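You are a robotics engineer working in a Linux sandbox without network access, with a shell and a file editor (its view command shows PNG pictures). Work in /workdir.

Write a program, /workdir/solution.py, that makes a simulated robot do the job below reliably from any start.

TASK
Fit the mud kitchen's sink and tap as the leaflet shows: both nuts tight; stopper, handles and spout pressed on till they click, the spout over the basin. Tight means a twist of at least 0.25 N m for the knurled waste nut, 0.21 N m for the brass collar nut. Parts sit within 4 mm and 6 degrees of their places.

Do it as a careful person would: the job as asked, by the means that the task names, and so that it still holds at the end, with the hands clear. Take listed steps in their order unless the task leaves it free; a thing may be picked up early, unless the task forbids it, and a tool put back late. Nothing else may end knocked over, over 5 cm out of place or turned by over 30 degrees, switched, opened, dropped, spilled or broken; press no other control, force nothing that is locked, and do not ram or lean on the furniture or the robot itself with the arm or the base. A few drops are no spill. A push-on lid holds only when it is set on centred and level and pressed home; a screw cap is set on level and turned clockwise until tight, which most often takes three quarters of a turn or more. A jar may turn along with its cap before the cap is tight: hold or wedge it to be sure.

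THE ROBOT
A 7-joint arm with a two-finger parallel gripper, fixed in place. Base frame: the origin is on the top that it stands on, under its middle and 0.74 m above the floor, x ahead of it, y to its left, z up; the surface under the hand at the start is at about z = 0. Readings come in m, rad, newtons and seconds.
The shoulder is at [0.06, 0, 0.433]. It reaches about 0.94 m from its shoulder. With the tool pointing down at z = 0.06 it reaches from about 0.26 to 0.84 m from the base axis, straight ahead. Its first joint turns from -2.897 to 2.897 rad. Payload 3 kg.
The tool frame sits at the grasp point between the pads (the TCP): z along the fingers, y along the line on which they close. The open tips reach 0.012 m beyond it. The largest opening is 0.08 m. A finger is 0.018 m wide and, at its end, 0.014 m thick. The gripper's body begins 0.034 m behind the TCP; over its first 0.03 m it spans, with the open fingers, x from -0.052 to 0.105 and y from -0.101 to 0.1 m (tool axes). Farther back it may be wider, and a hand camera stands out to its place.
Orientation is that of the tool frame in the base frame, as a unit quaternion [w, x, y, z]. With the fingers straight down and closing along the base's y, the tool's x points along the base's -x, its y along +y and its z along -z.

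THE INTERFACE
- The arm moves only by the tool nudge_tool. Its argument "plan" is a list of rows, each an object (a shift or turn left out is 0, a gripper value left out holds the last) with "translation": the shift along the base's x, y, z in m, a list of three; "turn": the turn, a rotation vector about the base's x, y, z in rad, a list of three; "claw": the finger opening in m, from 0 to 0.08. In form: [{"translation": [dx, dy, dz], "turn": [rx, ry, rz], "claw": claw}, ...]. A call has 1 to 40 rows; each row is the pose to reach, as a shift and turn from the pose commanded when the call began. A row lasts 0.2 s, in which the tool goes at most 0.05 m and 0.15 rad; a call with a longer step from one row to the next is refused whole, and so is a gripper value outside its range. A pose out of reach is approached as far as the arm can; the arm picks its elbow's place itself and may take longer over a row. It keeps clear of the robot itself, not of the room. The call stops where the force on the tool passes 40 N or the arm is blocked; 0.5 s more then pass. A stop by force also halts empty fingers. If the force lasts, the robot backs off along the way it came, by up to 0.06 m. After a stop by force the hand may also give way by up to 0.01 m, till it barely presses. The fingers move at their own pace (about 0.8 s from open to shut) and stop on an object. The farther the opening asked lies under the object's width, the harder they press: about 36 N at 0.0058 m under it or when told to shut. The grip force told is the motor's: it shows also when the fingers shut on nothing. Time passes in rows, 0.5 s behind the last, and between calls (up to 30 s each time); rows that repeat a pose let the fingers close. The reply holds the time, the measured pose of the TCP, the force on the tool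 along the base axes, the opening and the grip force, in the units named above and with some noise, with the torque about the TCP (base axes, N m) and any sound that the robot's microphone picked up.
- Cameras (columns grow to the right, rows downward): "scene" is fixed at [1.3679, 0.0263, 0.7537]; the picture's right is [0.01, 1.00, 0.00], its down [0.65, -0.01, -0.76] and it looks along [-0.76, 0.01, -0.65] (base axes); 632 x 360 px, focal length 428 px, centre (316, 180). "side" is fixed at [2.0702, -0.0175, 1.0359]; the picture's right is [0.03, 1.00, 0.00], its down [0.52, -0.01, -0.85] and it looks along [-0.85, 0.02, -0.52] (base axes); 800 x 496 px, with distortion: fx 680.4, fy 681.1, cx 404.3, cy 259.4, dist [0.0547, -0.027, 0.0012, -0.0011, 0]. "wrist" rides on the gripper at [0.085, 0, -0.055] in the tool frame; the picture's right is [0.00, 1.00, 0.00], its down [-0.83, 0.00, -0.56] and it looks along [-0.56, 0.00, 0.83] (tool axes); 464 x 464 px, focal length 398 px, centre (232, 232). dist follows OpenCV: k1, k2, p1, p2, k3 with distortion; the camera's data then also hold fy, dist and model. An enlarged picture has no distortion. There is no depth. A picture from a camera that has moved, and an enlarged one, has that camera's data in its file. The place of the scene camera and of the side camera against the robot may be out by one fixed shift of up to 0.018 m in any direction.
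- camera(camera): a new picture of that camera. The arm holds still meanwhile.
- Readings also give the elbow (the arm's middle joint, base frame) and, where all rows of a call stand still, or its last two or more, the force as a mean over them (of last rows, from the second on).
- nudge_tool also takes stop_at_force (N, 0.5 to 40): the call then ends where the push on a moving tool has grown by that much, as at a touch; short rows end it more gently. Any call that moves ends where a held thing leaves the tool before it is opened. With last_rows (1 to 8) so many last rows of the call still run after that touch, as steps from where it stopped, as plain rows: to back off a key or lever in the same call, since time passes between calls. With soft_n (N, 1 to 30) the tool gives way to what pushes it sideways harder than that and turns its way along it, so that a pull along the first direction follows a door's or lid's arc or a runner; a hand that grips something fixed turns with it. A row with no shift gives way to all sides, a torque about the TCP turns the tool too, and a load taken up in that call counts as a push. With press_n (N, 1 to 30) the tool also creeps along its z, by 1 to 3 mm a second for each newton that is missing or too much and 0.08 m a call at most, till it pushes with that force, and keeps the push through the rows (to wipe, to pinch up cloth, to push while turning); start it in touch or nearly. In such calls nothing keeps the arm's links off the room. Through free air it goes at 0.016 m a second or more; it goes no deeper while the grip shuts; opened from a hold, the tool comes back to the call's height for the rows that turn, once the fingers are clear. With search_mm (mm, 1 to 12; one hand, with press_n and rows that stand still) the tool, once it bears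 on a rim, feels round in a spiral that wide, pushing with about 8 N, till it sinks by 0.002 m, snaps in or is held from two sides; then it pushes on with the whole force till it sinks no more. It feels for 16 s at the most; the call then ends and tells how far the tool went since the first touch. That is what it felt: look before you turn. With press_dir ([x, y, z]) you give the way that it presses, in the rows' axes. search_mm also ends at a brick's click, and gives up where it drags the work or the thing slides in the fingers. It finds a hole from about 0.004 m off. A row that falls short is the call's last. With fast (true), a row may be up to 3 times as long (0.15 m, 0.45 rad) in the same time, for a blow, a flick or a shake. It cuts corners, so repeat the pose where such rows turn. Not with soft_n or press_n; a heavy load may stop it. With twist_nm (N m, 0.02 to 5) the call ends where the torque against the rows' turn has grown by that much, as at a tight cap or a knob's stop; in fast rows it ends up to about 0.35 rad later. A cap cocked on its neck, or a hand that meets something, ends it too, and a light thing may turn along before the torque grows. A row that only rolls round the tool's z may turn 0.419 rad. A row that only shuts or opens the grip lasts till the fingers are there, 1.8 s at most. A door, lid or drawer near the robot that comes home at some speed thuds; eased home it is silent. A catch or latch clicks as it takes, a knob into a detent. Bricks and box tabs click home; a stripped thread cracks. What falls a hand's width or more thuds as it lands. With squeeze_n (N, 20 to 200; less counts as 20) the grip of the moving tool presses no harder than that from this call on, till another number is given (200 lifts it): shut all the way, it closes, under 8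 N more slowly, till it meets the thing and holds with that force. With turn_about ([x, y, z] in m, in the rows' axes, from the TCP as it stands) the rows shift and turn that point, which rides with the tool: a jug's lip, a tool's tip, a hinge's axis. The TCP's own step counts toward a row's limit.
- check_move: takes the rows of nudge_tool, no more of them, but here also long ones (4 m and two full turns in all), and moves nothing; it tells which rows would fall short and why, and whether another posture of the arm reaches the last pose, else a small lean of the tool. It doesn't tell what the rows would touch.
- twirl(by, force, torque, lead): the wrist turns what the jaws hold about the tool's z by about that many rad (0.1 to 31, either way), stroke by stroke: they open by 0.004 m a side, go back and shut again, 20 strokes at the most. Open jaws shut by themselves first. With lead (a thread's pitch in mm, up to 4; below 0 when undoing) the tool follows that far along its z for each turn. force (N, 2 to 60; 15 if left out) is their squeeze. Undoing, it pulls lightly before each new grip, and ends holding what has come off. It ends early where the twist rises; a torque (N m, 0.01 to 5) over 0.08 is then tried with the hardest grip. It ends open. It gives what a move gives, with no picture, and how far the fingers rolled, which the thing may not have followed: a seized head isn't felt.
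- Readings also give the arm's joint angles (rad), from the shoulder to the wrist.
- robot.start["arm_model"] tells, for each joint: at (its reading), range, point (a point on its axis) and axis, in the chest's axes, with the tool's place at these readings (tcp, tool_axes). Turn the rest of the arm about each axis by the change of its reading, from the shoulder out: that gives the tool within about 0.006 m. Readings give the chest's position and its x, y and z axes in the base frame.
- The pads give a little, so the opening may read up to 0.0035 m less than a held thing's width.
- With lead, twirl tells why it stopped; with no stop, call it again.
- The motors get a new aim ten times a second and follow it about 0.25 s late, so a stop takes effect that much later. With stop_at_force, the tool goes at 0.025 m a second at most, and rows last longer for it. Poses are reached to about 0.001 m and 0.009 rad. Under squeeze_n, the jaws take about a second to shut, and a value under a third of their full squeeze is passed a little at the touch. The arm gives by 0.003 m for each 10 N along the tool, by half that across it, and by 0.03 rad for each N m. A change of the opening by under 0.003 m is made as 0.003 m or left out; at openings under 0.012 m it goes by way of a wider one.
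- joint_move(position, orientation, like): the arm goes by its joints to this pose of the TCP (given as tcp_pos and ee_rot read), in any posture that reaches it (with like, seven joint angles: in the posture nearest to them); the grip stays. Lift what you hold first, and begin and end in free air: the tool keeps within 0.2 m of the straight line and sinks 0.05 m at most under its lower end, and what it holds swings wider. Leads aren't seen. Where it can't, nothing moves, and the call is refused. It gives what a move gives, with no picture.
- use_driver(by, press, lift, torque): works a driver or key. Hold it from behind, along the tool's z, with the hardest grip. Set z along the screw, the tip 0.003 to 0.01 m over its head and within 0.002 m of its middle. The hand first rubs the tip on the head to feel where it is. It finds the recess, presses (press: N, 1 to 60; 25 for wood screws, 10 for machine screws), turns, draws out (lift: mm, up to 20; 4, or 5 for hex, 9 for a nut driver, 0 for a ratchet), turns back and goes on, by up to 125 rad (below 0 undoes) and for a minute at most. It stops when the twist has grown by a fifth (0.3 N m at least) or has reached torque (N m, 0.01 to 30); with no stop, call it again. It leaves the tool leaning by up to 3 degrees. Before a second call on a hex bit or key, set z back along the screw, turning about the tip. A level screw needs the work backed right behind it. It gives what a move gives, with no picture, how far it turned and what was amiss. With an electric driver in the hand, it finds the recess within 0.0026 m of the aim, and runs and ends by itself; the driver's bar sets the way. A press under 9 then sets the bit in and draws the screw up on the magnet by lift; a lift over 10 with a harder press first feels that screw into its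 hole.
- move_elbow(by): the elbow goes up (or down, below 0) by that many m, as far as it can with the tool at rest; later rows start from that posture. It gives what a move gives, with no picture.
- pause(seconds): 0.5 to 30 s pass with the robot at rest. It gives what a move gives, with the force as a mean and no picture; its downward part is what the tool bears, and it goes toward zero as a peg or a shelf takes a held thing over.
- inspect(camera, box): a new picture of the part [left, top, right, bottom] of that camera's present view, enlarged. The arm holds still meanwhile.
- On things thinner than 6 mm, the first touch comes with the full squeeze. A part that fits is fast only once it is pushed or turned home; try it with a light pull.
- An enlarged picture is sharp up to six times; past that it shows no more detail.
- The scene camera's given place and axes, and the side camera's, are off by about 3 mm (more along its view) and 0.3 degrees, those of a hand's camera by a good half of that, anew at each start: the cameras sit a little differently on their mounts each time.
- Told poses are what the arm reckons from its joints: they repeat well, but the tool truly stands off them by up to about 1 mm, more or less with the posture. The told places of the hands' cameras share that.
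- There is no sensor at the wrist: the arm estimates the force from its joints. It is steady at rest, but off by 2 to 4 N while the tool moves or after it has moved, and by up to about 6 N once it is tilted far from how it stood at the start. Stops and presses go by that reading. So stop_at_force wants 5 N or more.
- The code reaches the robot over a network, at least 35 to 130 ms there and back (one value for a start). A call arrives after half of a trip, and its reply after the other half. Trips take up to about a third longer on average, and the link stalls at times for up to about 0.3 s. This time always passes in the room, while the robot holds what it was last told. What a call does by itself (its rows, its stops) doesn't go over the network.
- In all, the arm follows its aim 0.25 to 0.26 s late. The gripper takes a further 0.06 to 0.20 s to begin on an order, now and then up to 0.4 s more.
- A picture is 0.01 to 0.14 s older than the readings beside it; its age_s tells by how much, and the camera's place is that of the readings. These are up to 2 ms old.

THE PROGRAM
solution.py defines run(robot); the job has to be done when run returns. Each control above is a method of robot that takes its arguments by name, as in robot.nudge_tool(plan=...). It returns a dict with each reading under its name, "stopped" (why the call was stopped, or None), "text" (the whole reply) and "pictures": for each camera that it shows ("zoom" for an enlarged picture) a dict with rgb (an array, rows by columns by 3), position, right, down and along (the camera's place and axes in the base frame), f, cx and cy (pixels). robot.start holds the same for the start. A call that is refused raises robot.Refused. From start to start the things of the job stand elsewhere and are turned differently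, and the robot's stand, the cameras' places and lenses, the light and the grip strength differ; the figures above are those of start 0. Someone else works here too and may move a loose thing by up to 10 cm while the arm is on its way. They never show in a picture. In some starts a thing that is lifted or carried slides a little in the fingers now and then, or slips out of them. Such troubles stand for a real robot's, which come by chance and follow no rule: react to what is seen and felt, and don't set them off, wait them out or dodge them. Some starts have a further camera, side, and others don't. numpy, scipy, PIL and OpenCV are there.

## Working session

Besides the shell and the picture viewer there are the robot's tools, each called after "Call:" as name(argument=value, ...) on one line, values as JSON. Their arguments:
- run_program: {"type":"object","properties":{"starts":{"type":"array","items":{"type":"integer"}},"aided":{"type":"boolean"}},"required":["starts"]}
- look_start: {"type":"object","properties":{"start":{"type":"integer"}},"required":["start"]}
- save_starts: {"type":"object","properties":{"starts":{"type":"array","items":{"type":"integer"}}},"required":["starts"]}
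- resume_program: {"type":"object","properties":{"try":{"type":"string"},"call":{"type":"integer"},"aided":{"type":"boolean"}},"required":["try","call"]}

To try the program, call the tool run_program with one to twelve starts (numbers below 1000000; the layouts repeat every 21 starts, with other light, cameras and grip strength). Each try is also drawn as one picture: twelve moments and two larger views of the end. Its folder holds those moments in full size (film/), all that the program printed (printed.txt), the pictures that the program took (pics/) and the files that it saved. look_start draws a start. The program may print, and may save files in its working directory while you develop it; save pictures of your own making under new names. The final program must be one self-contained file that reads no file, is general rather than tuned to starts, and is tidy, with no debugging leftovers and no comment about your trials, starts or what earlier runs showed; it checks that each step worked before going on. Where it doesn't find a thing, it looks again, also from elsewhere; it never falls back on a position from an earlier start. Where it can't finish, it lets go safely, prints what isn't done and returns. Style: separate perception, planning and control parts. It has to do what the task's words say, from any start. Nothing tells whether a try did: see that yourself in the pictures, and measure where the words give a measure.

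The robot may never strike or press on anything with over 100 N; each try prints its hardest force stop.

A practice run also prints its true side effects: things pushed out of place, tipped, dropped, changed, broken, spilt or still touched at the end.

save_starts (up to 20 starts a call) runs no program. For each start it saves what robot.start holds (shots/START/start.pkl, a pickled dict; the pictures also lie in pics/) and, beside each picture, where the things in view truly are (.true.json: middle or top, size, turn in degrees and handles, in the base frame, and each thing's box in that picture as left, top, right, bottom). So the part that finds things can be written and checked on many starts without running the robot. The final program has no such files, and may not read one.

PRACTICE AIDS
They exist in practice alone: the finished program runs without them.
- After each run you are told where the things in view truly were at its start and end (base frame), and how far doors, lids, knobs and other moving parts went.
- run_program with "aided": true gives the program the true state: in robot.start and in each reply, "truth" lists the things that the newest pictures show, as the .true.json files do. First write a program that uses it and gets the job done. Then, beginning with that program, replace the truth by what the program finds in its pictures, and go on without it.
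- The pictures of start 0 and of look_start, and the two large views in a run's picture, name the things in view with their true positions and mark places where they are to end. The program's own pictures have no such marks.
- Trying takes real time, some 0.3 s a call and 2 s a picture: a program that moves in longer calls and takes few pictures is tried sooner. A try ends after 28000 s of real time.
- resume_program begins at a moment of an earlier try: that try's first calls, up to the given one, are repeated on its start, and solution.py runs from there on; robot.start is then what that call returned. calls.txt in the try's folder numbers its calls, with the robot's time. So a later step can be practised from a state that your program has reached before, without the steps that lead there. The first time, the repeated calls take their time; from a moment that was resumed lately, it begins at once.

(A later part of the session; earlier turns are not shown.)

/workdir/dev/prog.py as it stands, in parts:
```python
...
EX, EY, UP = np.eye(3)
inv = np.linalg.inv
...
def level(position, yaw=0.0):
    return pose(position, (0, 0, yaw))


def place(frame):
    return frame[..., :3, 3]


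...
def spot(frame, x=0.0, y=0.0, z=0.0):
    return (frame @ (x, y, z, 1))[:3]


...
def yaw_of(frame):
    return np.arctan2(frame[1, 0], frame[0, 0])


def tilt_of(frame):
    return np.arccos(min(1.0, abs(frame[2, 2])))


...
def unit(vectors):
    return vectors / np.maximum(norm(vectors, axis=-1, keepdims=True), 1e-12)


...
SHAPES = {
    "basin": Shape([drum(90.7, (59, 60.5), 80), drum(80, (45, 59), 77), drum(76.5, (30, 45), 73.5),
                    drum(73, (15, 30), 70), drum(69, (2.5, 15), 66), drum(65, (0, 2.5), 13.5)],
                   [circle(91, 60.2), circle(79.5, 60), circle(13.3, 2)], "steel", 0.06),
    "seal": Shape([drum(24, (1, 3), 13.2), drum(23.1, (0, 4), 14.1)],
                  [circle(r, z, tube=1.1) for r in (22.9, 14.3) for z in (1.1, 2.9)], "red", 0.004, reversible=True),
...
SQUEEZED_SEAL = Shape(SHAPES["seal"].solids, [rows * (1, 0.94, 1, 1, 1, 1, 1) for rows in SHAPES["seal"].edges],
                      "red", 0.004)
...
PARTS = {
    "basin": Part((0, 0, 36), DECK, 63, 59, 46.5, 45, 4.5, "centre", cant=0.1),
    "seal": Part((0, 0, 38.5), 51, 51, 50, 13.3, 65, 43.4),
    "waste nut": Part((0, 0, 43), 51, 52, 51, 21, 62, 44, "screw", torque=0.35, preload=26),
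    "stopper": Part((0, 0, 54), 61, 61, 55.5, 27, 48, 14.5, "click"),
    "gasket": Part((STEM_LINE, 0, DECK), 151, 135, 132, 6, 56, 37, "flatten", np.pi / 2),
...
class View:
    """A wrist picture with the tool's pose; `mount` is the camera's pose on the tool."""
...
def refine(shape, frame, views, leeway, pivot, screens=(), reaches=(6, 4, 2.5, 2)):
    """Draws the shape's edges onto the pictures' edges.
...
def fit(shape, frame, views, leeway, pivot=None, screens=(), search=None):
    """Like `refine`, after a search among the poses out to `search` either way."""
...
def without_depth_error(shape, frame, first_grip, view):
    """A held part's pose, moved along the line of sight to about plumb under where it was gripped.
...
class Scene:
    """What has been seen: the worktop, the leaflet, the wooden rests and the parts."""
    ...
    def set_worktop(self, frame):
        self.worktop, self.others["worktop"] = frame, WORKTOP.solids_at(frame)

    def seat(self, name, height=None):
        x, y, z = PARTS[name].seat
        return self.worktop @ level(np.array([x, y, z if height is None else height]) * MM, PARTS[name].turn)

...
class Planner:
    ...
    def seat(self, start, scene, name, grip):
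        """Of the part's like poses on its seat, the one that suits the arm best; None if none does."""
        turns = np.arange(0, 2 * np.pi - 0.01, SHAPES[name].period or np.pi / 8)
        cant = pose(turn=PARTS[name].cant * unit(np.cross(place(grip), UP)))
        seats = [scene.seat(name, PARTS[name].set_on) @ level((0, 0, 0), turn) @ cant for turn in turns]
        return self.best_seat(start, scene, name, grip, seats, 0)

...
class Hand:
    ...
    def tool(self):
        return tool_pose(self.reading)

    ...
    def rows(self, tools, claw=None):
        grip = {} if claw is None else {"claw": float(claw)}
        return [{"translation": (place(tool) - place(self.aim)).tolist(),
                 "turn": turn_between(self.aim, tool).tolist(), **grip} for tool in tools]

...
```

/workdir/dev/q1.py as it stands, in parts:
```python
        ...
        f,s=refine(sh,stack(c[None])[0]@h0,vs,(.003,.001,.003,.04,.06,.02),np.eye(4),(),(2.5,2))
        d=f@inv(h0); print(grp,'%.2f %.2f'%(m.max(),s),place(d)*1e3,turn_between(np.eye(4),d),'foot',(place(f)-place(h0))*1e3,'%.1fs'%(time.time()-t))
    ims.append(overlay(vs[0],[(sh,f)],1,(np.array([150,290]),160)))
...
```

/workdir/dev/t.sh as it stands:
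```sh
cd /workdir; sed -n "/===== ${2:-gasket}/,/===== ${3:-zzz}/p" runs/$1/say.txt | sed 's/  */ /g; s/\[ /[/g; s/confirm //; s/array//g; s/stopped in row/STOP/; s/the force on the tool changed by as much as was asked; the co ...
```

```bash
cd /workdir/dev; cat > q32.py <<'EOF'
from util import *
MID={'basin':(0,0,.0305),'seal':(0,0,.002),'waste nut':(0,0,.009),'stopper':(0,0,.0145),'gasket':(0,0,.0025),'bridge':(0,0,.01),'collar nut':(0,0,.0065),'red handle':(0,0,.013),'blue handle':(0,0,.013),'spout':(.0405,0,.058)}
def load(): return pickle.load(open('hold.pkl','rb'))
def axes(e):
    y=e['tool'][:3,1]; a=unit(np.cross(y,UP)); a*=np.sign(a@e['tool'][:3,0]); return np.array([a,np.cross(UP,a),UP])
def err(e,f): return axes(e)@(spot(f,*MID[e['name']])-e['truth']['centre'])*1e3
def view(e): return View(e['pic'],e['tool'],e['w'],e['M'])
if __name__=='__main__':
    D=load()
    for name in PARTS:
        print('==',name); rows=[]
        for e in D:
            if e['name']!=name or not e['truth']: continue
            prior=e['tool']@inv(e['first']); f=without_depth_error(SHAPES[name],e['fit'],e['first'],view(e))
            a,b=err(e,prior),err(e,f); tl=[round(np.degrees(tilt_of(x))) for x in (prior,f)]+[min(e['truth']['tilt'],180-e['truth']['tilt'])]; rows.append(np.r_[a,b])
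            if max(abs(a).max(),abs(b).max())>2.4 or max(tl)-min(tl)>4: print('  ',e['id'],'lean %.1f'%tilt_of(e['tool']),'prior',a.round(1),'fit',b.round(1),'tilts',tl)
        print('  n',len(rows),'median abs',np.median(np.abs(rows),0).round(1))
EOF
python q32.py
```

```text
== basin
   (52, 0, 44) lean 0.2 prior [ 1.5 -1.6 -2.8] fit [1.4 1.9 2.3] tilts [6, 5, 5]
   (52, 0, 48) lean 0.2 prior [ 1.  -2.1 -2.6] fit [ 0.5  1.2 -0.8] tilts [7, 6, 6]
   (52, 4, 46) lean 0.2 prior [ 2.4 -1.6 -1.9] fit [1.6 1.7 0.1] tilts [6, 5, 6]
   (52, 4, 51) lean 0.2 prior [ 3.  -1.2 -1.7] fit [ 2.6  3.2 -1.2] tilts [7, 7, 7]
   (53, 5, 43) lean 0.2 prior [-2.3 -2.  -2.7] fit [-3.1 -3.1 -3.9] tilts [6, 5, 6]
   (53, 9, 45) lean 0.2 prior [-0.9 -2.4 -2. ] fit [-0.9 -2.1 -1.6] tilts [6, 5, 5]
   (53, 9, 49) lean 0.2 prior [-1.3 -2.4 -1.9] fit [-1.  -1.6 -3.6] tilts [7, 6, 6]
   (54, 1, 69) lean 0.2 prior [ 2.6 -1.4 -2.6] fit [2.1 3.2 1.3] tilts [6, 5, 5]
   (54, 1, 73) lean 0.2 prior [ 2.  -3.2 -2.2] fit [2.2 2.3 0.5] tilts [7, 7, 6]
   (54, 10, 40) lean 0.2 prior [-2.3 -1.9 -3.3] fit [-2.7 -2.9 -2.1] tilts [6, 4, 5]
   (54, 10, 44) lean 0.2 prior [-2.1 -1.8 -4. ] fit [-2.4 -3.  -3. ] tilts [8, 6, 7]
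   (54, 11, 41) lean 0.2 prior [ 2.5  0.3 -3.7] fit [ 2.7 -3.3  2.9] tilts [6, 5, 5]
   (54, 11, 45) lean 0.2 prior [ 2.2  1.5 -4.4] fit [ 2.5 -1.9  2.5] tilts [7, 6, 7]
   (54, 14, 41) lean 0.2 prior [ 0.3 -1.3 -3.8] fit [-0.4 -0.4 -0.8] tilts [6, 4, 5]
   (54, 14, 45) lean 0.2 prior [ 1.7 -0.9 -3.4] fit [ 1.4  0.7 -2. ] tilts [8, 7, 7]
   (54, 14, 48) lean 0.2 prior [ 1.2 -1.  -3.7] fit [ 0.4  0.2 -0.8] tilts [8, 6, 7]
   (54, 14, 52) lean 0.2 prior [ 1.2 -0.7 -4.2] fit [ 0.6  0.7 -0.2] tilts [8, 6, 7]
   (54, 16, 47) lean 0.2 prior [-2.7 -0.9 -4.2] fit [-3.2 -3.6 -2.2] tilts [6, 5, 5]
   (54, 16, 51) lean 0.2 prior [-2.3  0.  -4.6] fit [-2.9 -2.5 -2.9] tilts [7, 5, 6]
   (54, 17, 45) lean 0.2 prior [ 0.5 -1.2 -2.9] fit [ 0.2  1.9 -1.6] tilts [8, 7, 7]
   (54, 19, 46) lean 0.2 prior [ 2.1 -1.7 -5. ] fit [1.6 1.9 1.1] tilts [7, 5, 5]
   (54, 19, 50) lean 0.2 prior [ 2.4  0.4 -1.7] fit [2.9 4.6 0.7] tilts [7, 6, 6]
   (54, 2, 47) lean 0.2 prior [ 3.1 -1.4 -4. ] fit [2.3 2.  0.7] tilts [6, 5, 5]
   (54, 2, 51) lean 0.2 prior [ 2.5 -1.  -3.4] fit [1.9 1.9 1.9] tilts [7, 6, 6]
   (54, 3, 44) lean 0.2 prior [ 7.3 -0.2  0.5] fit [3.8 2.7 2.6] tilts [6, 6, 6]
   (54, 3, 48) lean 0.2 prior [7.7 0.3 1.4] fit [4.2 2.8 3.7] tilts [8, 7, 7]
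   (54, 6, 49) lean 0.2 prior [ 2.3 -1.9 -2.6] fit [1.6 2.  1.2] tilts [6, 6, 6]
   (54, 6, 53) lean 0.2 prior [ 2.6 -1.3 -2.6] fit [1.6 1.8 0.9] tilts [6, 6, 6]
   (54, 7, 44) lean 0.2 prior [-0.8 -2.4 -1.5] fit [-1.5 -2.2 -1.8] tilts [6, 5, 6]
   (54, 8, 39) lean 0.2 prior [ 0.6 -1.7 -3. ] fit [-0.1 -1.2 -0.6] tilts [6, 5, 5]
   (54, 8, 43) lean 0.2 prior [ 0.7 -1.4 -2.5] fit [ 0.8  0.8 -1.4] tilts [6, 6, 6]
  n 34 median abs [2.1 1.5 2.7 1.6 1.9 1.5]
== seal
   (54, 1, 98) lean 0.0 prior [-1.6 -0.  -1. ] fit [-3.1 -0.2 -2. ] tilts [0, 0, 0]
   (54, 1, 102) lean 0.0 prior [-1.7  0.5 -1. ] fit [-3.1  0.1 -1.9] tilts [1, 1, 1]
  n 35 median abs [0.6 0.3 0.5 0.8 0.3 0.8]
== waste nut
   (54, 3, 141) lean 0.2 prior [-0.3 -0.6  3.9] fit [-0.4 -0.8  0. ] tilts [0, 1, 2]
  n 35 median abs [0.5 0.4 0.2 0.6 0.3 0.2]
== stopper
   (52, 0, 226) lean 0.6 prior [ 2.2 -0.7  1.7] fit [2.4 0.6 5.8] tilts [12, 11, 11]
   (52, 0, 230) lean 0.5 prior [ 2.  -0.9  0.7] fit [ 2.3 -0.6  4.4] tilts [4, 1, 4]
   (52, 0, 237) lean 0.5 prior [ 2.3 -0.3  1.1] fit [2.8 0.1 5. ] tilts [3, 1, 3]
   (52, 0, 241) lean 0.5 prior [ 2.1 -0.1  1. ] fit [2.6 0.3 4.8] tilts [4, 0, 3]
   (52, 0, 248) lean 0.5 prior [ 2.1 -0.1  1. ] fit [2.7 0.6 7.6] tilts [4, 4, 3]
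   (52, 4, 203) lean 0.0 prior [ 2.  -2.6  0.1] fit [ 1.7 -0.9  0.8] tilts [62, 60, 62]
   (52, 4, 206) lean 0.0 prior [ 1.8 -2.6  0.4] fit [ 1.5 -1.   1. ] tilts [62, 60, 62]
   (52, 4, 212) lean 0.0 prior [ 2.2 -2.6  0.3] fit [ 1.9 -0.9  1. ] tilts [62, 60, 62]
   (52, 4, 215) lean 0.0 prior [ 1.9 -2.6  0.5] fit [ 1.6 -0.9  1.3] tilts [62, 60, 62]
   (54, 19, 203) lean 0.2 prior [-0.1 -1.3  3.5] fit [ 0.  -0.8 -0.1] tilts [1, 1, 1]
   (54, 3, 191) lean 0.6 prior [-0.8 -0.6  0.3] fit [  5.5  -0.5 -15.1] tilts [1, 9, 1]
  n 55 median abs [0.7 0.5 0.4 0.7 0.5 0.5]
== gasket
   (54, 2, 184) lean 0.2 prior [0.4 0.9 4.2] fit [0.6 0.5 1.7] tilts [1, 3, 5]
  n 52 median abs [0.5 0.4 0.3 0.4 0.4 0.4]
== bridge
   (54, 19, 382) lean 0.0 prior [-0.2 -0.6  3.3] fit [-0.2 -0.9 -0.4] tilts [0, 0, 0]
   (54, 3, 365) lean 0.0 prior [0.2 0.  4.9] fit [0.2 0.2 0.3] tilts [0, 0, 0]
  n 30 median abs [0.2 0.4 0.2 0.2 0.4 0.2]
== collar nut
  n 33 median abs [0.6 0.4 0.3 0.5 0.3 0.3]
== red handle
  n 28 median abs [0.4 0.4 0.2 0.4 0.4 0.3]
== blue handle
  n 28 median abs [0.4 0.5 0.2 0.4 0.4 0.3]
== spout
   (52, 0, 674) lean 0.1 prior [-5.3 -1.5 -3.1] fit [-5.4  1.8  0.5] tilts [83, 85, 83]
   (52, 0, 860) lean 0.1 prior [-5.2  0.5  1.2] fit [-5.4 -0.5  1.1] tilts [87, 83, 87]
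   (52, 0, 865) lean 1.5 prior [ 0.6 -1.7 -4.4] fit [ 2.  -2.4 -5.1] tilts [4, 0, 5]
   (52, 0, 873) lean 1.5 prior [ 0.4 -1.9 -4.4] fit [-3.7  0.1 -3.9] tilts [5, 6, 4]
   (52, 0, 876) lean 1.6 prior [-1.1  1.6 -4.5] fit [ 0.7  1.  -4.1] tilts [2, 2, 2]
   (52, 4, 600) lean 0.6 prior [ 6.5 -1.4 -0.9] fit [ 2.5  1.1 -7.2] tilts [86, 85, 87]
   (52, 4, 604) lean 1.1 prior [-1.5 -3.7 -6.4] fit [ 1.5 -4.  -5.9] tilts [6, 2, 2]
   (54, 1, 404) lean 0.8 prior [ 1.2 -0.4 -2.5] fit [ 1.1  0.2 -2.4] tilts [2, 2, 2]
   (54, 1, 408) lean 0.8 prior [ 1.1 -2.2 -3.1] fit [ 0.6 -0.7 -2.7] tilts [0, 1, 0]
   (54, 10, 377) lean 0.6 prior [ 0.8  0.2 -2. ] fit [  1.7  -0.1 -13.5] tilts [2, 1, 2]
   (54, 10, 381) lean 0.6 prior [ 0.1  0.6 -2.1] fit [-15.6   0.1  13.7] tilts [2, 11, 2]
   (54, 11, 708) lean 0.8 prior [ 8.3 -1.1 -0.9] fit [  5.1   2.2 -13.5] tilts [83, 73, 83]
   (54, 11, 738) lean 0.3 prior [-5.5  0.4 -1.2] fit [-5.6  3.7 -1.8] tilts [77, 72, 77]
   (54, 11, 744) lean 1.5 prior [-2.8 -0.8 -4.7] fit [-2.6 -1.1 -3.5] tilts [5, 6, 5]
   (54, 11, 753) lean 1.6 prior [ 2.5  0.7 -5.4] fit [ 3.8  0.2 -3.2] tilts [1, 3, 2]
   (54, 11, 756) lean 1.5 prior [ 2.2  1.4 -5.7] fit [-2.2  0.9 -2.6] tilts [4, 5, 4]
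   (54, 11, 765) lean 1.6 prior [-2.4 -0.6 -5.9] fit [-1.8  0.4 -3.1] tilts [1, 4, 4]
   (54, 11, 796) lean 0.0 prior [-4.   1.6 -0.8] fit [-4.3  3.4 -1.9] tilts [88, 84, 87]
   (54, 11, 801) lean 1.5 prior [-0.7 -0.9 -3.8] fit [-3.3 -3.3  3.5] tilts [4, 11, 3]
   (54, 11, 810) lean 1.4 prior [ 0.1  0.6 -3.9] fit [-5.7  1.1 -0.3] tilts [8, 14, 9]
   (54, 11, 813) lean 1.5 prior [-0.4 -1.  -4.2] fit [-1.2 -1.9  0.4] tilts [6, 10, 5]
   (54, 11, 822) lean 1.5 prior [ 0.7  0.8 -3.8] fit [ 0.2  1.  -2.3] tilts [4, 8, 6]
   (54, 19, 542) lean 0.8 prior [-0.4  4.  -0.9] fit [-1.1 -0.3 -1.2] tilts [0, 3, 3]
   (54, 2, 401) lean 0.8 prior [-0.7  4.9 -1.8] fit [-1.6 -0.2 -2.1] tilts [0, 4, 3]
   (54, 3, 497) lean 0.8 prior [-2.6 -0.7 -0.7] fit [-0.8 -0.4 -1.7] tilts [2, 3, 4]
   (54, 3, 501) lean 0.9 prior [-2.8 -0.4 -0.7] fit [-1.6 -0.4 -1.5] tilts [4, 1, 1]
   (54, 6, 390) lean 0.8 prior [-1.3  0.6 -2.4] fit [-1.3  0.6 -1.6] tilts [2, 2, 2]
   (54, 6, 394) lean 0.8 prior [-1.3  0.3 -2.8] fit [-1.4  0.2 -1.9] tilts [0, 0, 0]
   (54, 7, 448) lean 0.8 prior [ 1.1 -1.5 -1.7] fit [ 0.6 -0.2 -3.1] tilts [2, 1, 1]
   (54, 8, 483) lean 0.6 prior [-1.1  0.2 -2.4] fit [-1.1 -0.3 -2. ] tilts [2, 2, 2]
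  n 42 median abs [1.1 0.7 2.2 1.3 0.4 2. ]
```

```bash
cd /workdir; grep -h 'clicked' runs/05[1-4]_start*/say.txt | awk '{print $4, $(NF-1)}' | sort | uniq -c | tr '\n' ';'; echo; for p in basin seal 'waste nut' stopper gasket bridge 'collar nut' 'red handle' 'blue handle' spout; do echo "$p: $(grep -h -B1 "inspect $p" runs/05[1-4]_start*/say.txt | grep -o 'sup [0-9.]*' | cut -c5- | sort | head -9 | tr '\n' ' ')"; done; sh dev/t.sh 054_start10 gasket bridge | head -22;  sh dev/t.sh 054_start17 gasket bridge | head -22
```

```text
     12 blue 12;      3 blue 20;      1 blue 26;      4 red 12;     10 red 20;      2 red 26;      6 spout 12;      8 spout 20;     10 stopper 12;      7 stopper 20;      4 stopper 26;
basin: 0.78 0.79 0.79 0.79 0.80 0.82 0.82 0.83 0.83 
seal: 0.86 0.87 0.87 0.89 0.89 0.90 0.90 0.91 0.92 
waste nut: 0.78 0.81 0.83 0.84 0.84 0.85 0.87 0.87 0.87 
stopper: 0.65 0.68 0.69 0.69 0.69 0.71 0.71 0.72 0.72 
gasket: 0.92 0.94 0.95 0.96 0.96 0.96 0.96 0.96 0.96 
bridge: 0.84 0.89 0.90 0.90 0.91 0.91 0.91 0.92 0.92 
collar nut: 0.89 0.89 0.90 0.90 0.90 0.90 0.91 0.91 0.92 
red handle: 0.67 0.69 0.72 0.72 0.73 0.73 0.74 0.75 0.76 
blue handle: 0.64 0.69 0.70 0.70 0.72 0.72 0.74 0.74 0.74 
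spout: 0.48 0.48 0.49 0.49 0.49 0.49 0.50 0.52 0.57 
===== gasket
 146 4 t346 [452.3 403.1 172.3] F [-1.5, -0.1, -0.4] w 0.0558 
 147 12 t351 [252.4 229.6 128.6] F [0.5, -0.4, 0.0] w 0.0558 
 148 3 t352 [244.7 218.7 86. ] F [0.6, 0.1, 0.0] w 0.0558 
* 150 gasket sup 0.86 col 0.94 [230. 203.4 20. ] d [0.9 -0.8 0. ] r [0. 0. -0.003]
 151 2 t354 [243.2 215.1 65.9] F [-0.3, -0.3, 1.3] w 0.0558 
 152 8 {'saf': 10} t357 [238.3 209.4 27.2] F [-0.3, 0.8, 0.8] w 0.0558 
* 154 gasket sup 0.78 col 0.99 [229.9 203.5 20. ] d [-0. 0.2 0. ] r [0. 0. -0.]
 155 4 t360 [238.2 209.5 27.3] F [-0.1, 0.5, 0.9] w 0.0371 
 156 5 t362 [238.3 209.3 67.8] F [-0.2, 0.4, -1.3] w 0.0371 
* 158 gasket sup 0.83 col 0.96 [230.6 201.7 60.2] d [0.5 0. 0. ] r [-0.005 -0.013 0.017]
# no way is free; trying again
 159 8 {'saf': 28} t370 [237.7 209.1 107.3] F [-0.1, -0.6, -1.1] w 0.0371 
* 161 gasket sup 0.82 col 0.95 [230. 201.6 99.8] d [0.5 0. 0.1] r [-0.008 -0.013 0.015]
 162 16 t376 [460.8 297.4 207.3] F [-0.7, 0.1, -0.6] w 0.0371 
 163 2 t377 [460.7 297.7 173.9] F [-0.1, -0.3, -0.3] w 0.0371 
* 165 gasket sup 0.85 col 0.96 [449.7 298.1 167. ] d [0.5 -0. -0.1] r [0.005 -0.014 0.019]
 166 2 {'saf': 7} t379 [460.5 297.2 167. ] F [-0.1, 0.4, 0.0] w 0.0371 
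 167 2 {'saf': 7} t380 [460.5 297.3 159.7] F [-0.3, 0.9, 0.2] w 0.0371 
 168 2 {'saf': 7} t381 [460.6 297.4 152.8] F [0.2, 0.1, -0.2] w 0.0371 
 169 2 {'saf': 7} t382 [460.2 296.9 145.4] F [0.6, 0.3, -0.1] w 0.0371 
 170 1 {'saf': 7} t383 [460.4 297. 144.5] F [-0.6, 0.3, 0.1] w 0.0371 
===== gasket
 213 4 t499 [521.6 304.4 174.6] F [1.3, 0.0, -1.0] w 0.0556 
 214 22 t512 [339.7 108.3 151.3] F [1.2, -0.6, 0.0] w 0.0556 
 215 7 t514 [314.5 69.3 86.9] F [0.5, 0.3, -0.7] w 0.0556 
* 217 gasket sup 0.86 col 0.89 [302.6 68.6 20. ] d [0.6 0.1 0. ] r [0. 0. 0.004]
 218 3 t517 [310.1 68.9 66.9] F [1.1, -0.1, -0.6] w 0.0556 
 219 9 {'saf': 10} t519 [302.4 69.1 27.6] F [1.5, -0.1, 0.1] w 0.0556 
* 221 gasket sup 0.71 col 0.75 [301.7 68.5 20. ] d [0.8 0.3 0. ] r [0. 0. 0.003]
 222 4 t523 [302.5 68.9 27.8] F [0.9, -0.5, 0.4] w 0.0372 
 223 5 t524 [302.2 68.8 67.8] F [1.0, -0.5, -0.9] w 0.0372 
* 225 gasket sup 0.74 col 0.96 [303.2 69.7 60.6] d [1.5 -1.3 -1.1] r [-0.001 0.006 -0.018]
# no way is free; trying again
 226 9 {'saf': 28} t533 [301.9 68.4 107.9] F [0.7, -0.2, -0.7] w 0.0372 
* 228 gasket sup 0.73 col 0.97 [303. 69.4 100.8] d [1.5 -1.4 -1.1] r [-0.016 0.007 -0.014]
 229 13 t539 [501.7 146.4 207.6] F [1.1, 0.6, -0.8] w 0.0372 
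 230 2 t540 [501.7 147.2 173.5] F [2.0, 0.6, -0.4] w 0.0372 
* 232 gasket sup 0.77 col 0.97 [502.7 147.9 166.7] d [1.5 -1.4 -1.1] r [-0.004 0.006 -0.015]
 233 2 {'saf': 7} t543 [501.6 146.4 166.5] F [0.6, -1.0, 0.1] w 0.0372 
 234 2 {'saf': 7} t544 [501.5 146.4 159.5] F [1.7, 0.1, -0.1] w 0.0372 
 235 2 {'saf': 7} t545 [502.1 146. 152.9] F [1.4, 0.0, -0.1] w 0.0372 
 236 2 {'saf': 7} t546 [501.6 146.7 145.3] F [1.8, -0.7, 0.7] w 0.0372 
 237 1 {'saf': 7} t547 [501.4 146.7 144.4] F [1.5, -0.8, 0.1] w 0.0372 
```

```bash
cd /workdir/dev; cat > q33.py <<'EOF'
from q32 import *
import prog
def screens(e):
    sc=Scene(); sc.set_worktop(e['W'])
    for nm in list(PARTS)[:list(PARTS).index(e['name'])]: sc.parts[nm]=sc.seat(nm)
    return sc.screens()
def est(e,lee,srch):
    name=e['name']; v=view(e); frame=v.tool@inv(e['first']); shape=SHAPES[name]
    y=v.tool[:3,1]; pivot=level(place(v.tool),np.arctan2(y[1],y[0])-np.pi/2)
    if name=='seal': frame=frame@level((0,0,0),yaw_of(e['first'])); shape=SQUEEZED_SEAL
    shows=np.r_[1,1,1,(np.abs(frame[:3,2]@pivot[:3,:3])<0.85)|bool(shape.period)]
    sc=screens(e); f0,s0=refine(shape,frame,[v],lee*shows,pivot,sc,(3,2.5,2))
    f,s=fit(shape,frame,[v],lee*shows,pivot,sc,srch*shows); return f,s,f0,s0
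if __name__=='__main__':
    D=load()
    for name in sys.argv[1].split(','):
        print('==',name); rows=[]
        for e in D:
            if e['name']!=name or not e['truth']: continue
            lee=np.array((.0007,.0007,.0007,.01,.01,.01)); srch=np.array((.001,.001,.007,.02,.02,.02))
            if name=='spout': lee[3]=.03; srch[3]=.12
            prior=e['tool']@inv(e['first']); f,s,f0,s0=est(e,lee,srch)
            a,b,c=err(e,prior),err(e,f),err(e,f0); rows.append(np.r_[a,b])
            if name=='spout': a[2]+=2;b[2]+=2;c[2]+=2
            if max(abs(a).max(),abs(b).max())>2.0 or s<.5: print('  ',e['id'],'lean %.1f'%tilt_of(e['tool']),'prior',a.round(1),'tight',c.round(1),'fit',b.round(1),'%.2f %.2f'%(s0,s))
        print('  n',len(rows),'median abs',np.median(np.abs(rows),0).round(1),flush=True)
EOF
(python q33.py 'seal,waste nut,stopper,gasket' > /tmp/o1 2>&1 & python q33.py 'bridge,collar nut,red handle,spout' > /tmp/o2 2>&1; wait); cat /tmp/o1 /tmp/o2
```

```text
== seal
   (53, 9, 172) lean 0.0 prior [ 0.5 -0.4 -0.4] tight [ 0.3 -0.5 -0.6] fit [-1.5 -0.5 -2.1] 0.73 0.81
   (54, 1, 98) lean 0.0 prior [-1.6 -0.  -1. ] tight [-1.5 -0.3 -0.8] fit [-3.2 -0.6 -2. ] 0.66 0.74
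   (54, 17, 73) lean 0.0 prior [-1.3  0.2 -0.9] tight [-1.5  0.9 -0.8] fit [-2.5  1.1 -1.6] 0.81 0.85
   (54, 6, 78) lean 0.0 prior [-0.7 -0.  -0.4] tight [-0.7  0.2 -0.4] fit [-2.5  0.1 -1.8] 0.67 0.70
   (54, 8, 72) lean 0.0 prior [-1.7  0.3 -1.1] tight [-2.   0.1 -1.1] fit [-2.   0.1 -1.1] 0.85 0.85
  n 35 median abs [0.6 0.3 0.5 1.2 0.3 0.8]
== waste nut
   (54, 3, 141) lean 0.2 prior [-0.3 -0.6  3.9] tight [-0.2 -0.6  4. ] fit [ 0.3 -0.8  1. ] 0.33 0.88
  n 35 median abs [0.5 0.4 0.2 0.5 0.2 0.2]
== stopper
   (52, 0, 226) lean 0.6 prior [ 2.2 -0.7  1.7] tight [ 2.2 -0.9  1.7] fit [0.5 0.3 4.5] 0.41 0.62
   (52, 0, 230) lean 0.5 prior [ 2.  -0.9  0.7] tight [ 1.9 -1.1  0.7] fit [ 2.6 -0.4  7.5] 0.60 0.73
   (52, 0, 237) lean 0.5 prior [ 2.3 -0.3  1.1] tight [ 2.1 -0.3  1.3] fit [ 1.  -0.3  4. ] 0.50 0.71
   (52, 0, 241) lean 0.5 prior [ 2.1 -0.1  1. ] tight [ 2.3 -0.   1. ] fit [1.5 0.2 2.5] 0.56 0.78
   (52, 0, 248) lean 0.5 prior [ 2.1 -0.1  1. ] tight [ 2.3 -0.2  1. ] fit [ 2.  -0.3  5.1] 0.38 0.71
   (52, 4, 194) lean 0.0 prior [ 2.3 -1.6  0.1] tight [ 2.3 -1.3  0.2] fit [ 2.7 -0.1  1.4] 0.35 0.63
   (52, 4, 197) lean 0.0 prior [ 1.8 -1.7 -0.1] tight [ 1.7 -1.5 -0.1] fit [ 2.1 -0.2  1.1] 0.34 0.66
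   (52, 4, 200) lean 0.0 prior [ 1.9 -1.6  0.3] tight [ 1.8 -1.4  0.2] fit [ 2.6 -0.1  1.8] 0.33 0.63
   (52, 4, 203) lean 0.0 prior [ 2.  -2.6  0.1] tight [ 2.1 -2.6 -0.1] fit [ 1.4 -1.1  0.8] 0.32 0.62
   (52, 4, 206) lean 0.0 prior [ 1.8 -2.6  0.4] tight [ 1.9 -2.6  0.2] fit [ 0.4 -3.6  2.9] 0.30 0.49
   (52, 4, 209) lean 0.0 prior [ 2.2 -1.8  0.4] tight [ 2.1 -1.7  0.3] fit [ 2.8 -0.3  1.8] 0.32 0.62
   (52, 4, 212) lean 0.0 prior [ 2.2 -2.6  0.3] tight [ 2.3 -2.7  0.3] fit [ 2.7 -1.1  1.6] 0.34 0.62
   (52, 4, 215) lean 0.0 prior [ 1.9 -2.6  0.5] tight [ 1.9 -2.4  0.6] fit [ 2.5 -1.1  1.9] 0.33 0.67
   (54, 19, 203) lean 0.2 prior [-0.1 -1.3  3.5] tight [-0.1 -1.3  3.5] fit [-0.4 -0.8 -0.7] 0.36 0.80
   (54, 3, 186) lean 0.6 prior [-0.4  0.5  0.3] tight [-0.4  0.7  0.2] fit [-1.1  0.9 -4.7] 0.61 0.66
   (54, 3, 191) lean 0.6 prior [-0.8 -0.6  0.3] tight [-0.7 -0.4  0.4] fit [-1.5 -0.  -3.2] 0.54 0.65
  n 55 median abs [0.7 0.5 0.4 0.7 0.4 0.6]
== gasket
   (52, 4, 235) lean 0.6 prior [-1.1  0.7  0. ] tight [-1.   1.2  0. ] fit [-0.3  2.3 -0.1] 0.36 0.84
   (52, 4, 239) lean 0.6 prior [-0.8  0.5  0.4] tight [-0.7  0.9  0.4] fit [-0.1  2.1  0.3] 0.24 0.87
   (54, 2, 184) lean 0.2 prior [0.4 0.9 4.2] tight [0.3 0.4 4. ] fit [-0.8  0.7  1.7] 0.55 0.71
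   (54, 7, 238) lean 0.0 prior [-1.  -0.2  2.2] tight [-1.2 -0.2  2.2] fit [-1.  -0.2 -0.1] 0.41 0.85
  n 52 median abs [0.5 0.4 0.3 0.3 0.4 0.4]
== bridge
   (54, 19, 382) lean 0.0 prior [-0.2 -0.6  3.3] tight [ 0.1 -0.5  3.5] fit [ 0.1 -0.8 -0.2] 0.29 0.85
   (54, 3, 365) lean 0.0 prior [0.2 0.  4.9] tight [0.3 0.1 4.9] fit [0.1 0.2 0.2] 0.32 0.87
  n 30 median abs [0.2 0.4 0.2 0.2 0.4 0.2]
== collar nut
   (52, 0, 538) lean 0.6 prior [-0.4  0.7  2.2] tight [-0.4  0.8  2. ] fit [0.9 0.4 0.6] 0.54 0.89
   (54, 17, 350) lean 0.0 prior [-2.1 -0.3  0.2] tight [-2.   0.5  0.5] fit [-0.9  0.6  1.2] 0.86 0.90
  n 33 median abs [0.6 0.4 0.3 0.6 0.4 0.4]
== red handle
  n 28 median abs [0.4 0.4 0.2 0.2 0.4 0.3]
== spout
   (52, 0, 674) lean 0.1 prior [-5.3 -1.5 -1.1] tight [-5.6 -1.6 -1. ] fit [-5.5 -2.  -1.5] 0.50 0.69
   (52, 0, 860) lean 0.1 prior [-5.2  0.5  3.2] tight [-5.3  0.3  3.3] fit [-5.8 -0.8 -1.2] 0.41 0.83
   (52, 0, 865) lean 1.5 prior [ 0.6 -1.7 -2.4] tight [ 0.3 -1.8 -2.2] fit [ 0.6 -0.3 -1.5] 0.30 0.79
   (52, 0, 873) lean 1.5 prior [ 0.4 -1.9 -2.4] tight [ 0.2 -1.9 -2.4] fit [-0.9 -1.  -1. ] 0.35 0.76
   (52, 0, 876) lean 1.6 prior [-1.1  1.6 -2.5] tight [-1.2  1.5 -2.7] fit [-1.7  0.6  0.1] 0.35 0.80
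   (52, 4, 600) lean 0.6 prior [ 6.5 -1.4  1.1] tight [ 6.5 -1.7  0.9] fit [ 5.4  1.5 -2.4] 0.13 0.45
   (52, 4, 604) lean 1.1 prior [-1.5 -3.7 -4.4] tight [-1.6 -3.6 -4.4] fit [-2.6 -1.6  0.4] 0.37 0.65
   (54, 1, 408) lean 0.8 prior [ 1.1 -2.2 -1.1] tight [ 1.  -1.5 -1. ] fit [ 0.5 -0.7 -0.9] 0.61 0.75
   (54, 10, 381) lean 0.6 prior [ 0.1  0.6 -0.1] tight [ 0.1  0.4 -0.1] fit [ 1.   1.5 -4.2] 0.70 0.79
   (54, 11, 708) lean 0.8 prior [ 8.3 -1.1  1.1] tight [ 8.2 -1.2  1.2] fit [ 9.2 -1.9 -4.4] 0.30 0.33
   (54, 11, 738) lean 0.3 prior [-5.5  0.4  0.8] tight [-5.3  0.   0.4] fit [-2.4  0.9  1.3] 0.48 0.75
   (54, 11, 744) lean 1.5 prior [-2.8 -0.8 -2.7] tight [-2.9 -1.  -2.6] fit [-2.2 -1.4 -0.4] 0.52 0.73
   (54, 11, 753) lean 1.6 prior [ 2.5  0.7 -3.4] tight [ 2.8  0.8 -3.3] fit [ 1.4  1.5 -1.4] 0.53 0.67
   (54, 11, 756) lean 1.5 prior [ 2.2  1.4 -3.7] tight [ 2.4  1.6 -3.7] fit [ 2.6  1.5 -1.8] 0.58 0.78
   (54, 11, 765) lean 1.6 prior [-2.4 -0.6 -3.9] tight [-2.6 -0.4 -3.6] fit [-0.9 -0.4  0.1] 0.51 0.72
   (54, 11, 796) lean 0.0 prior [-4.   1.6  1.2] tight [-4.   1.4  1.6] fit [-2.4  1.4  0.6] 0.41 0.67
   (54, 11, 813) lean 1.5 prior [-0.4 -1.  -2.2] tight [-0.1 -0.6 -2.1] fit [-0.4 -1.1  0.2] 0.42 0.74
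   (54, 11, 822) lean 1.5 prior [ 0.7  0.8 -1.8] tight [ 0.6  0.8 -1.7] fit [ 0.8  2.2 -0.6] 0.40 0.68
   (54, 19, 542) lean 0.8 prior [-0.4  4.   1.1] tight [-0.5  3.8  1.1] fit [-1.5 -0.5  0.6] 0.33 0.75
   (54, 2, 401) lean 0.8 prior [-0.7  4.9  0.2] tight [-0.8  4.6  0.3] fit [-1.6 -0.   0.2] 0.33 0.73
   (54, 3, 497) lean 0.8 prior [-2.6 -0.7  1.3] tight [-2.5 -0.9  1.1] fit [-1.8  0.2 -0.5] 0.53 0.63
   (54, 3, 501) lean 0.9 prior [-2.8 -0.4  1.3] tight [-3.  -0.4  1.3] fit [-1.4  0.3  0.6] 0.49 0.71
  n 42 median abs [1.1 0.7 2.2 1.3 0.5 2.1]
```

```bash
cd /workdir; wc -l src/*; cat src/g_control.py
```

```text
   250 src/a_geometry.py
   171 src/b_world.py
   241 src/c_perception.py
   334 src/d_finders.py
   453 src/e_planning.py
   160 src/g_control.py
   457 src/h_job.py
  2066 total


# ======================================================================================
# Control
# ======================================================================================

ARM_GIVE = 0.3 * MM       # along the tool, for each newton


class Hand:
    """The robot's controls, in poses. `aim` is the pose that was last commanded."""

    def __init__(self, robot):
        self.robot = robot
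        self.reading = robot.start
        self.aim = self.tool
        picture = robot.start["pictures"]["wrist"]
        axes = Rotation.from_matrix(np.c_[picture["right"], picture["down"], picture["along"]])
        self.mount = inv(self.tool) @ pose(picture["position"], axes.as_rotvec())
        self.clicks = 0

    @property
    def tool(self):
        return tool_pose(self.reading)

    @property
    def joints(self):
        return np.array(self.reading["joint angles"])

    @property
    def opening(self):
        return self.reading["gripper_width"]

    @property
    def push(self):
        """The force that the tool bears on with, along the fingers."""
        return -self.tool[:3, 2] @ self.reading["wrist_force"]

    def call(self, control, **arguments):
        try:
            self.reading = getattr(self.robot, control)(**arguments)
        except self.robot.Refused as refusal:
            raise Trouble(f"{control} was refused: {refusal}") from None
        self.clicks += any(sound in str(self.reading.get("heard", "")) for sound in ("snap", "click"))
        return self.reading["stopped"]

    def look(self):
        self.call("pause", seconds=0.5)
        return View(self.robot.camera(camera="wrist")["pictures"]["wrist"], self.tool, self.opening, self.mount)

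    def rows(self, tools, claw=None):
        grip = {} if claw is None else {"claw": float(claw)}
        return [{"translation": (place(tool) - place(self.aim)).tolist(),
                 "turn": turn_between(self.aim, tool).tolist(), **grip} for tool in tools]

    def run(self, tools, claw=None, **options):
        """Runs through the poses, one row each. Returns why it was stopped, if it was."""
        tools = list(tools)
        while tools:
            count = 1
            while count < min(40, len(tools)) and norm(turn_between(self.aim, tools[count])) < 2.6:
                count += 1
            stopped = self.call("nudge_tool", plan=self.rows(tools[:count], claw), **options)
            self.aim, tools = tools[count - 1], tools[count:]
            if stopped or "out of reach" in self.reading["text"]:
                self.aim = self.tool
                return stopped or "out of reach"
        return None

    def line(self, goal, step, claw=None, **options):
        """Goes straight to the goal, by at most that step in each row."""
        count = max(norm(place(goal) - place(self.aim)) / step, norm(turn_between(self.aim, goal)) / 0.08)
        shares = np.linspace(0, 1, 2 + int(count))[1:]
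        return self.run([blend(self.aim, goal, share) for share in shares], claw, **options)

    def glide(self, goal, step=0.015, claw=None):
        """A straight move through air that is known to be free."""
        stopped = self.line(goal, step, claw)
        if stopped:
            raise Trouble(f"a move was stopped: {stopped}")

    def follow(self, tools, gaps, claw=None):
        """Follows a planned route, the more slowly the nearer it passes things."""
        steps = np.clip(0.008 + 0.45 * gaps, 0.01, 0.04)
        rows, last = [], self.aim
        for tool, ahead, step in zip(tools, tools[1:], steps):
            if norm(place(ahead) - place(last)) > step or norm(turn_between(last, ahead)) > 3.2 * step:
                rows.append(tool)
                last = tool
        stopped = self.run(rows + list(tools[-1:]), claw)
        if stopped:
            raise Trouble(f"a move was stopped: {stopped}")

    def swing(self, goal, joints):
        """Goes by the joints to the goal, into the given posture. Returns False if the robot declines."""
        x, y, z, w = Rotation.from_matrix(goal[:3, :3]).as_quat().tolist()
        try:
            stopped = self.call("joint_move", position=place(goal).tolist(), orientation=[w, x, y, z],
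                                like=joints.tolist())
        except Trouble:
            return False
        self.aim = self.tool if stopped else goal
        if stopped:
            raise Trouble(f"a move was stopped: {stopped}")
        return True

    def lower(self, goal, step, force):
        """Goes down step by step until the tool is at the goal, taking out the arm's sideways
        error on the way. Returns False if it meets that force first."""
        for _ in range(40):
            way = place(goal) - place(self.tool)
            if way[2] > -0.7 * MM:
                return True
            change = np.r_[0.6 * way[:2], max(way[2], -step), 0.6 * turn_between(self.tool, goal)]
            if self.line(moved(self.aim, pose(place(self.aim)), change), 0.004, stop_at_force=force):
                return False
            if self.push > force + 2:
                return False
        return False

    def sink(self, depth, force, step=0.004):
        """Goes straight down by the depth, or until the force grows by that much."""
        return self.line(shifted(self.aim, -depth * UP), step, stop_at_force=force)

    def rise(self, height):
        self.glide(shifted(self.aim, height * UP), 0.008)

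    def fingers(self, opening):
        if abs(opening - self.opening) > MM or opening == 0:
            self.run([self.aim] * 4, opening)

    def press(self, force):
        """Pushes on along the fingers with that force."""
        self.run([self.aim] * 8, press_n=force)
        self.aim = self.tool

    def feel_in(self, force, width):
        """Bears on a rim and feels round, within that many mm, for the place where the part sinks."""
        self.run([self.aim] * 4, press_n=force, search_mm=width)
        self.aim = self.tool

    def yield_to_force(self):
        """Moves with whatever presses on the tool."""
        for _ in range(4):
            force = np.array(self.reading["wrist_force"])
            if norm(force) > 10:
                self.run([shifted(self.aim, 0.4 * ARM_GIVE * force)] * 2)

    def ease(self):
        """Takes back the push along the fingers, so that they can open without a jolt."""
        for _ in range(4):
            if self.push > 6:
                self.run([self.aim @ pose(-0.8 * ARM_GIVE * (self.push - 2) * UP)] * 2)
        self.aim = self.tool

    def twirl(self, torque, lead):
        """Turns a nut down its thread. Returns why it was stopped, if it was."""
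        stopped = self.call("twirl", by=25, force=15, torque=torque, lead=lead)
        self.aim = self.tool
        return stopped
```

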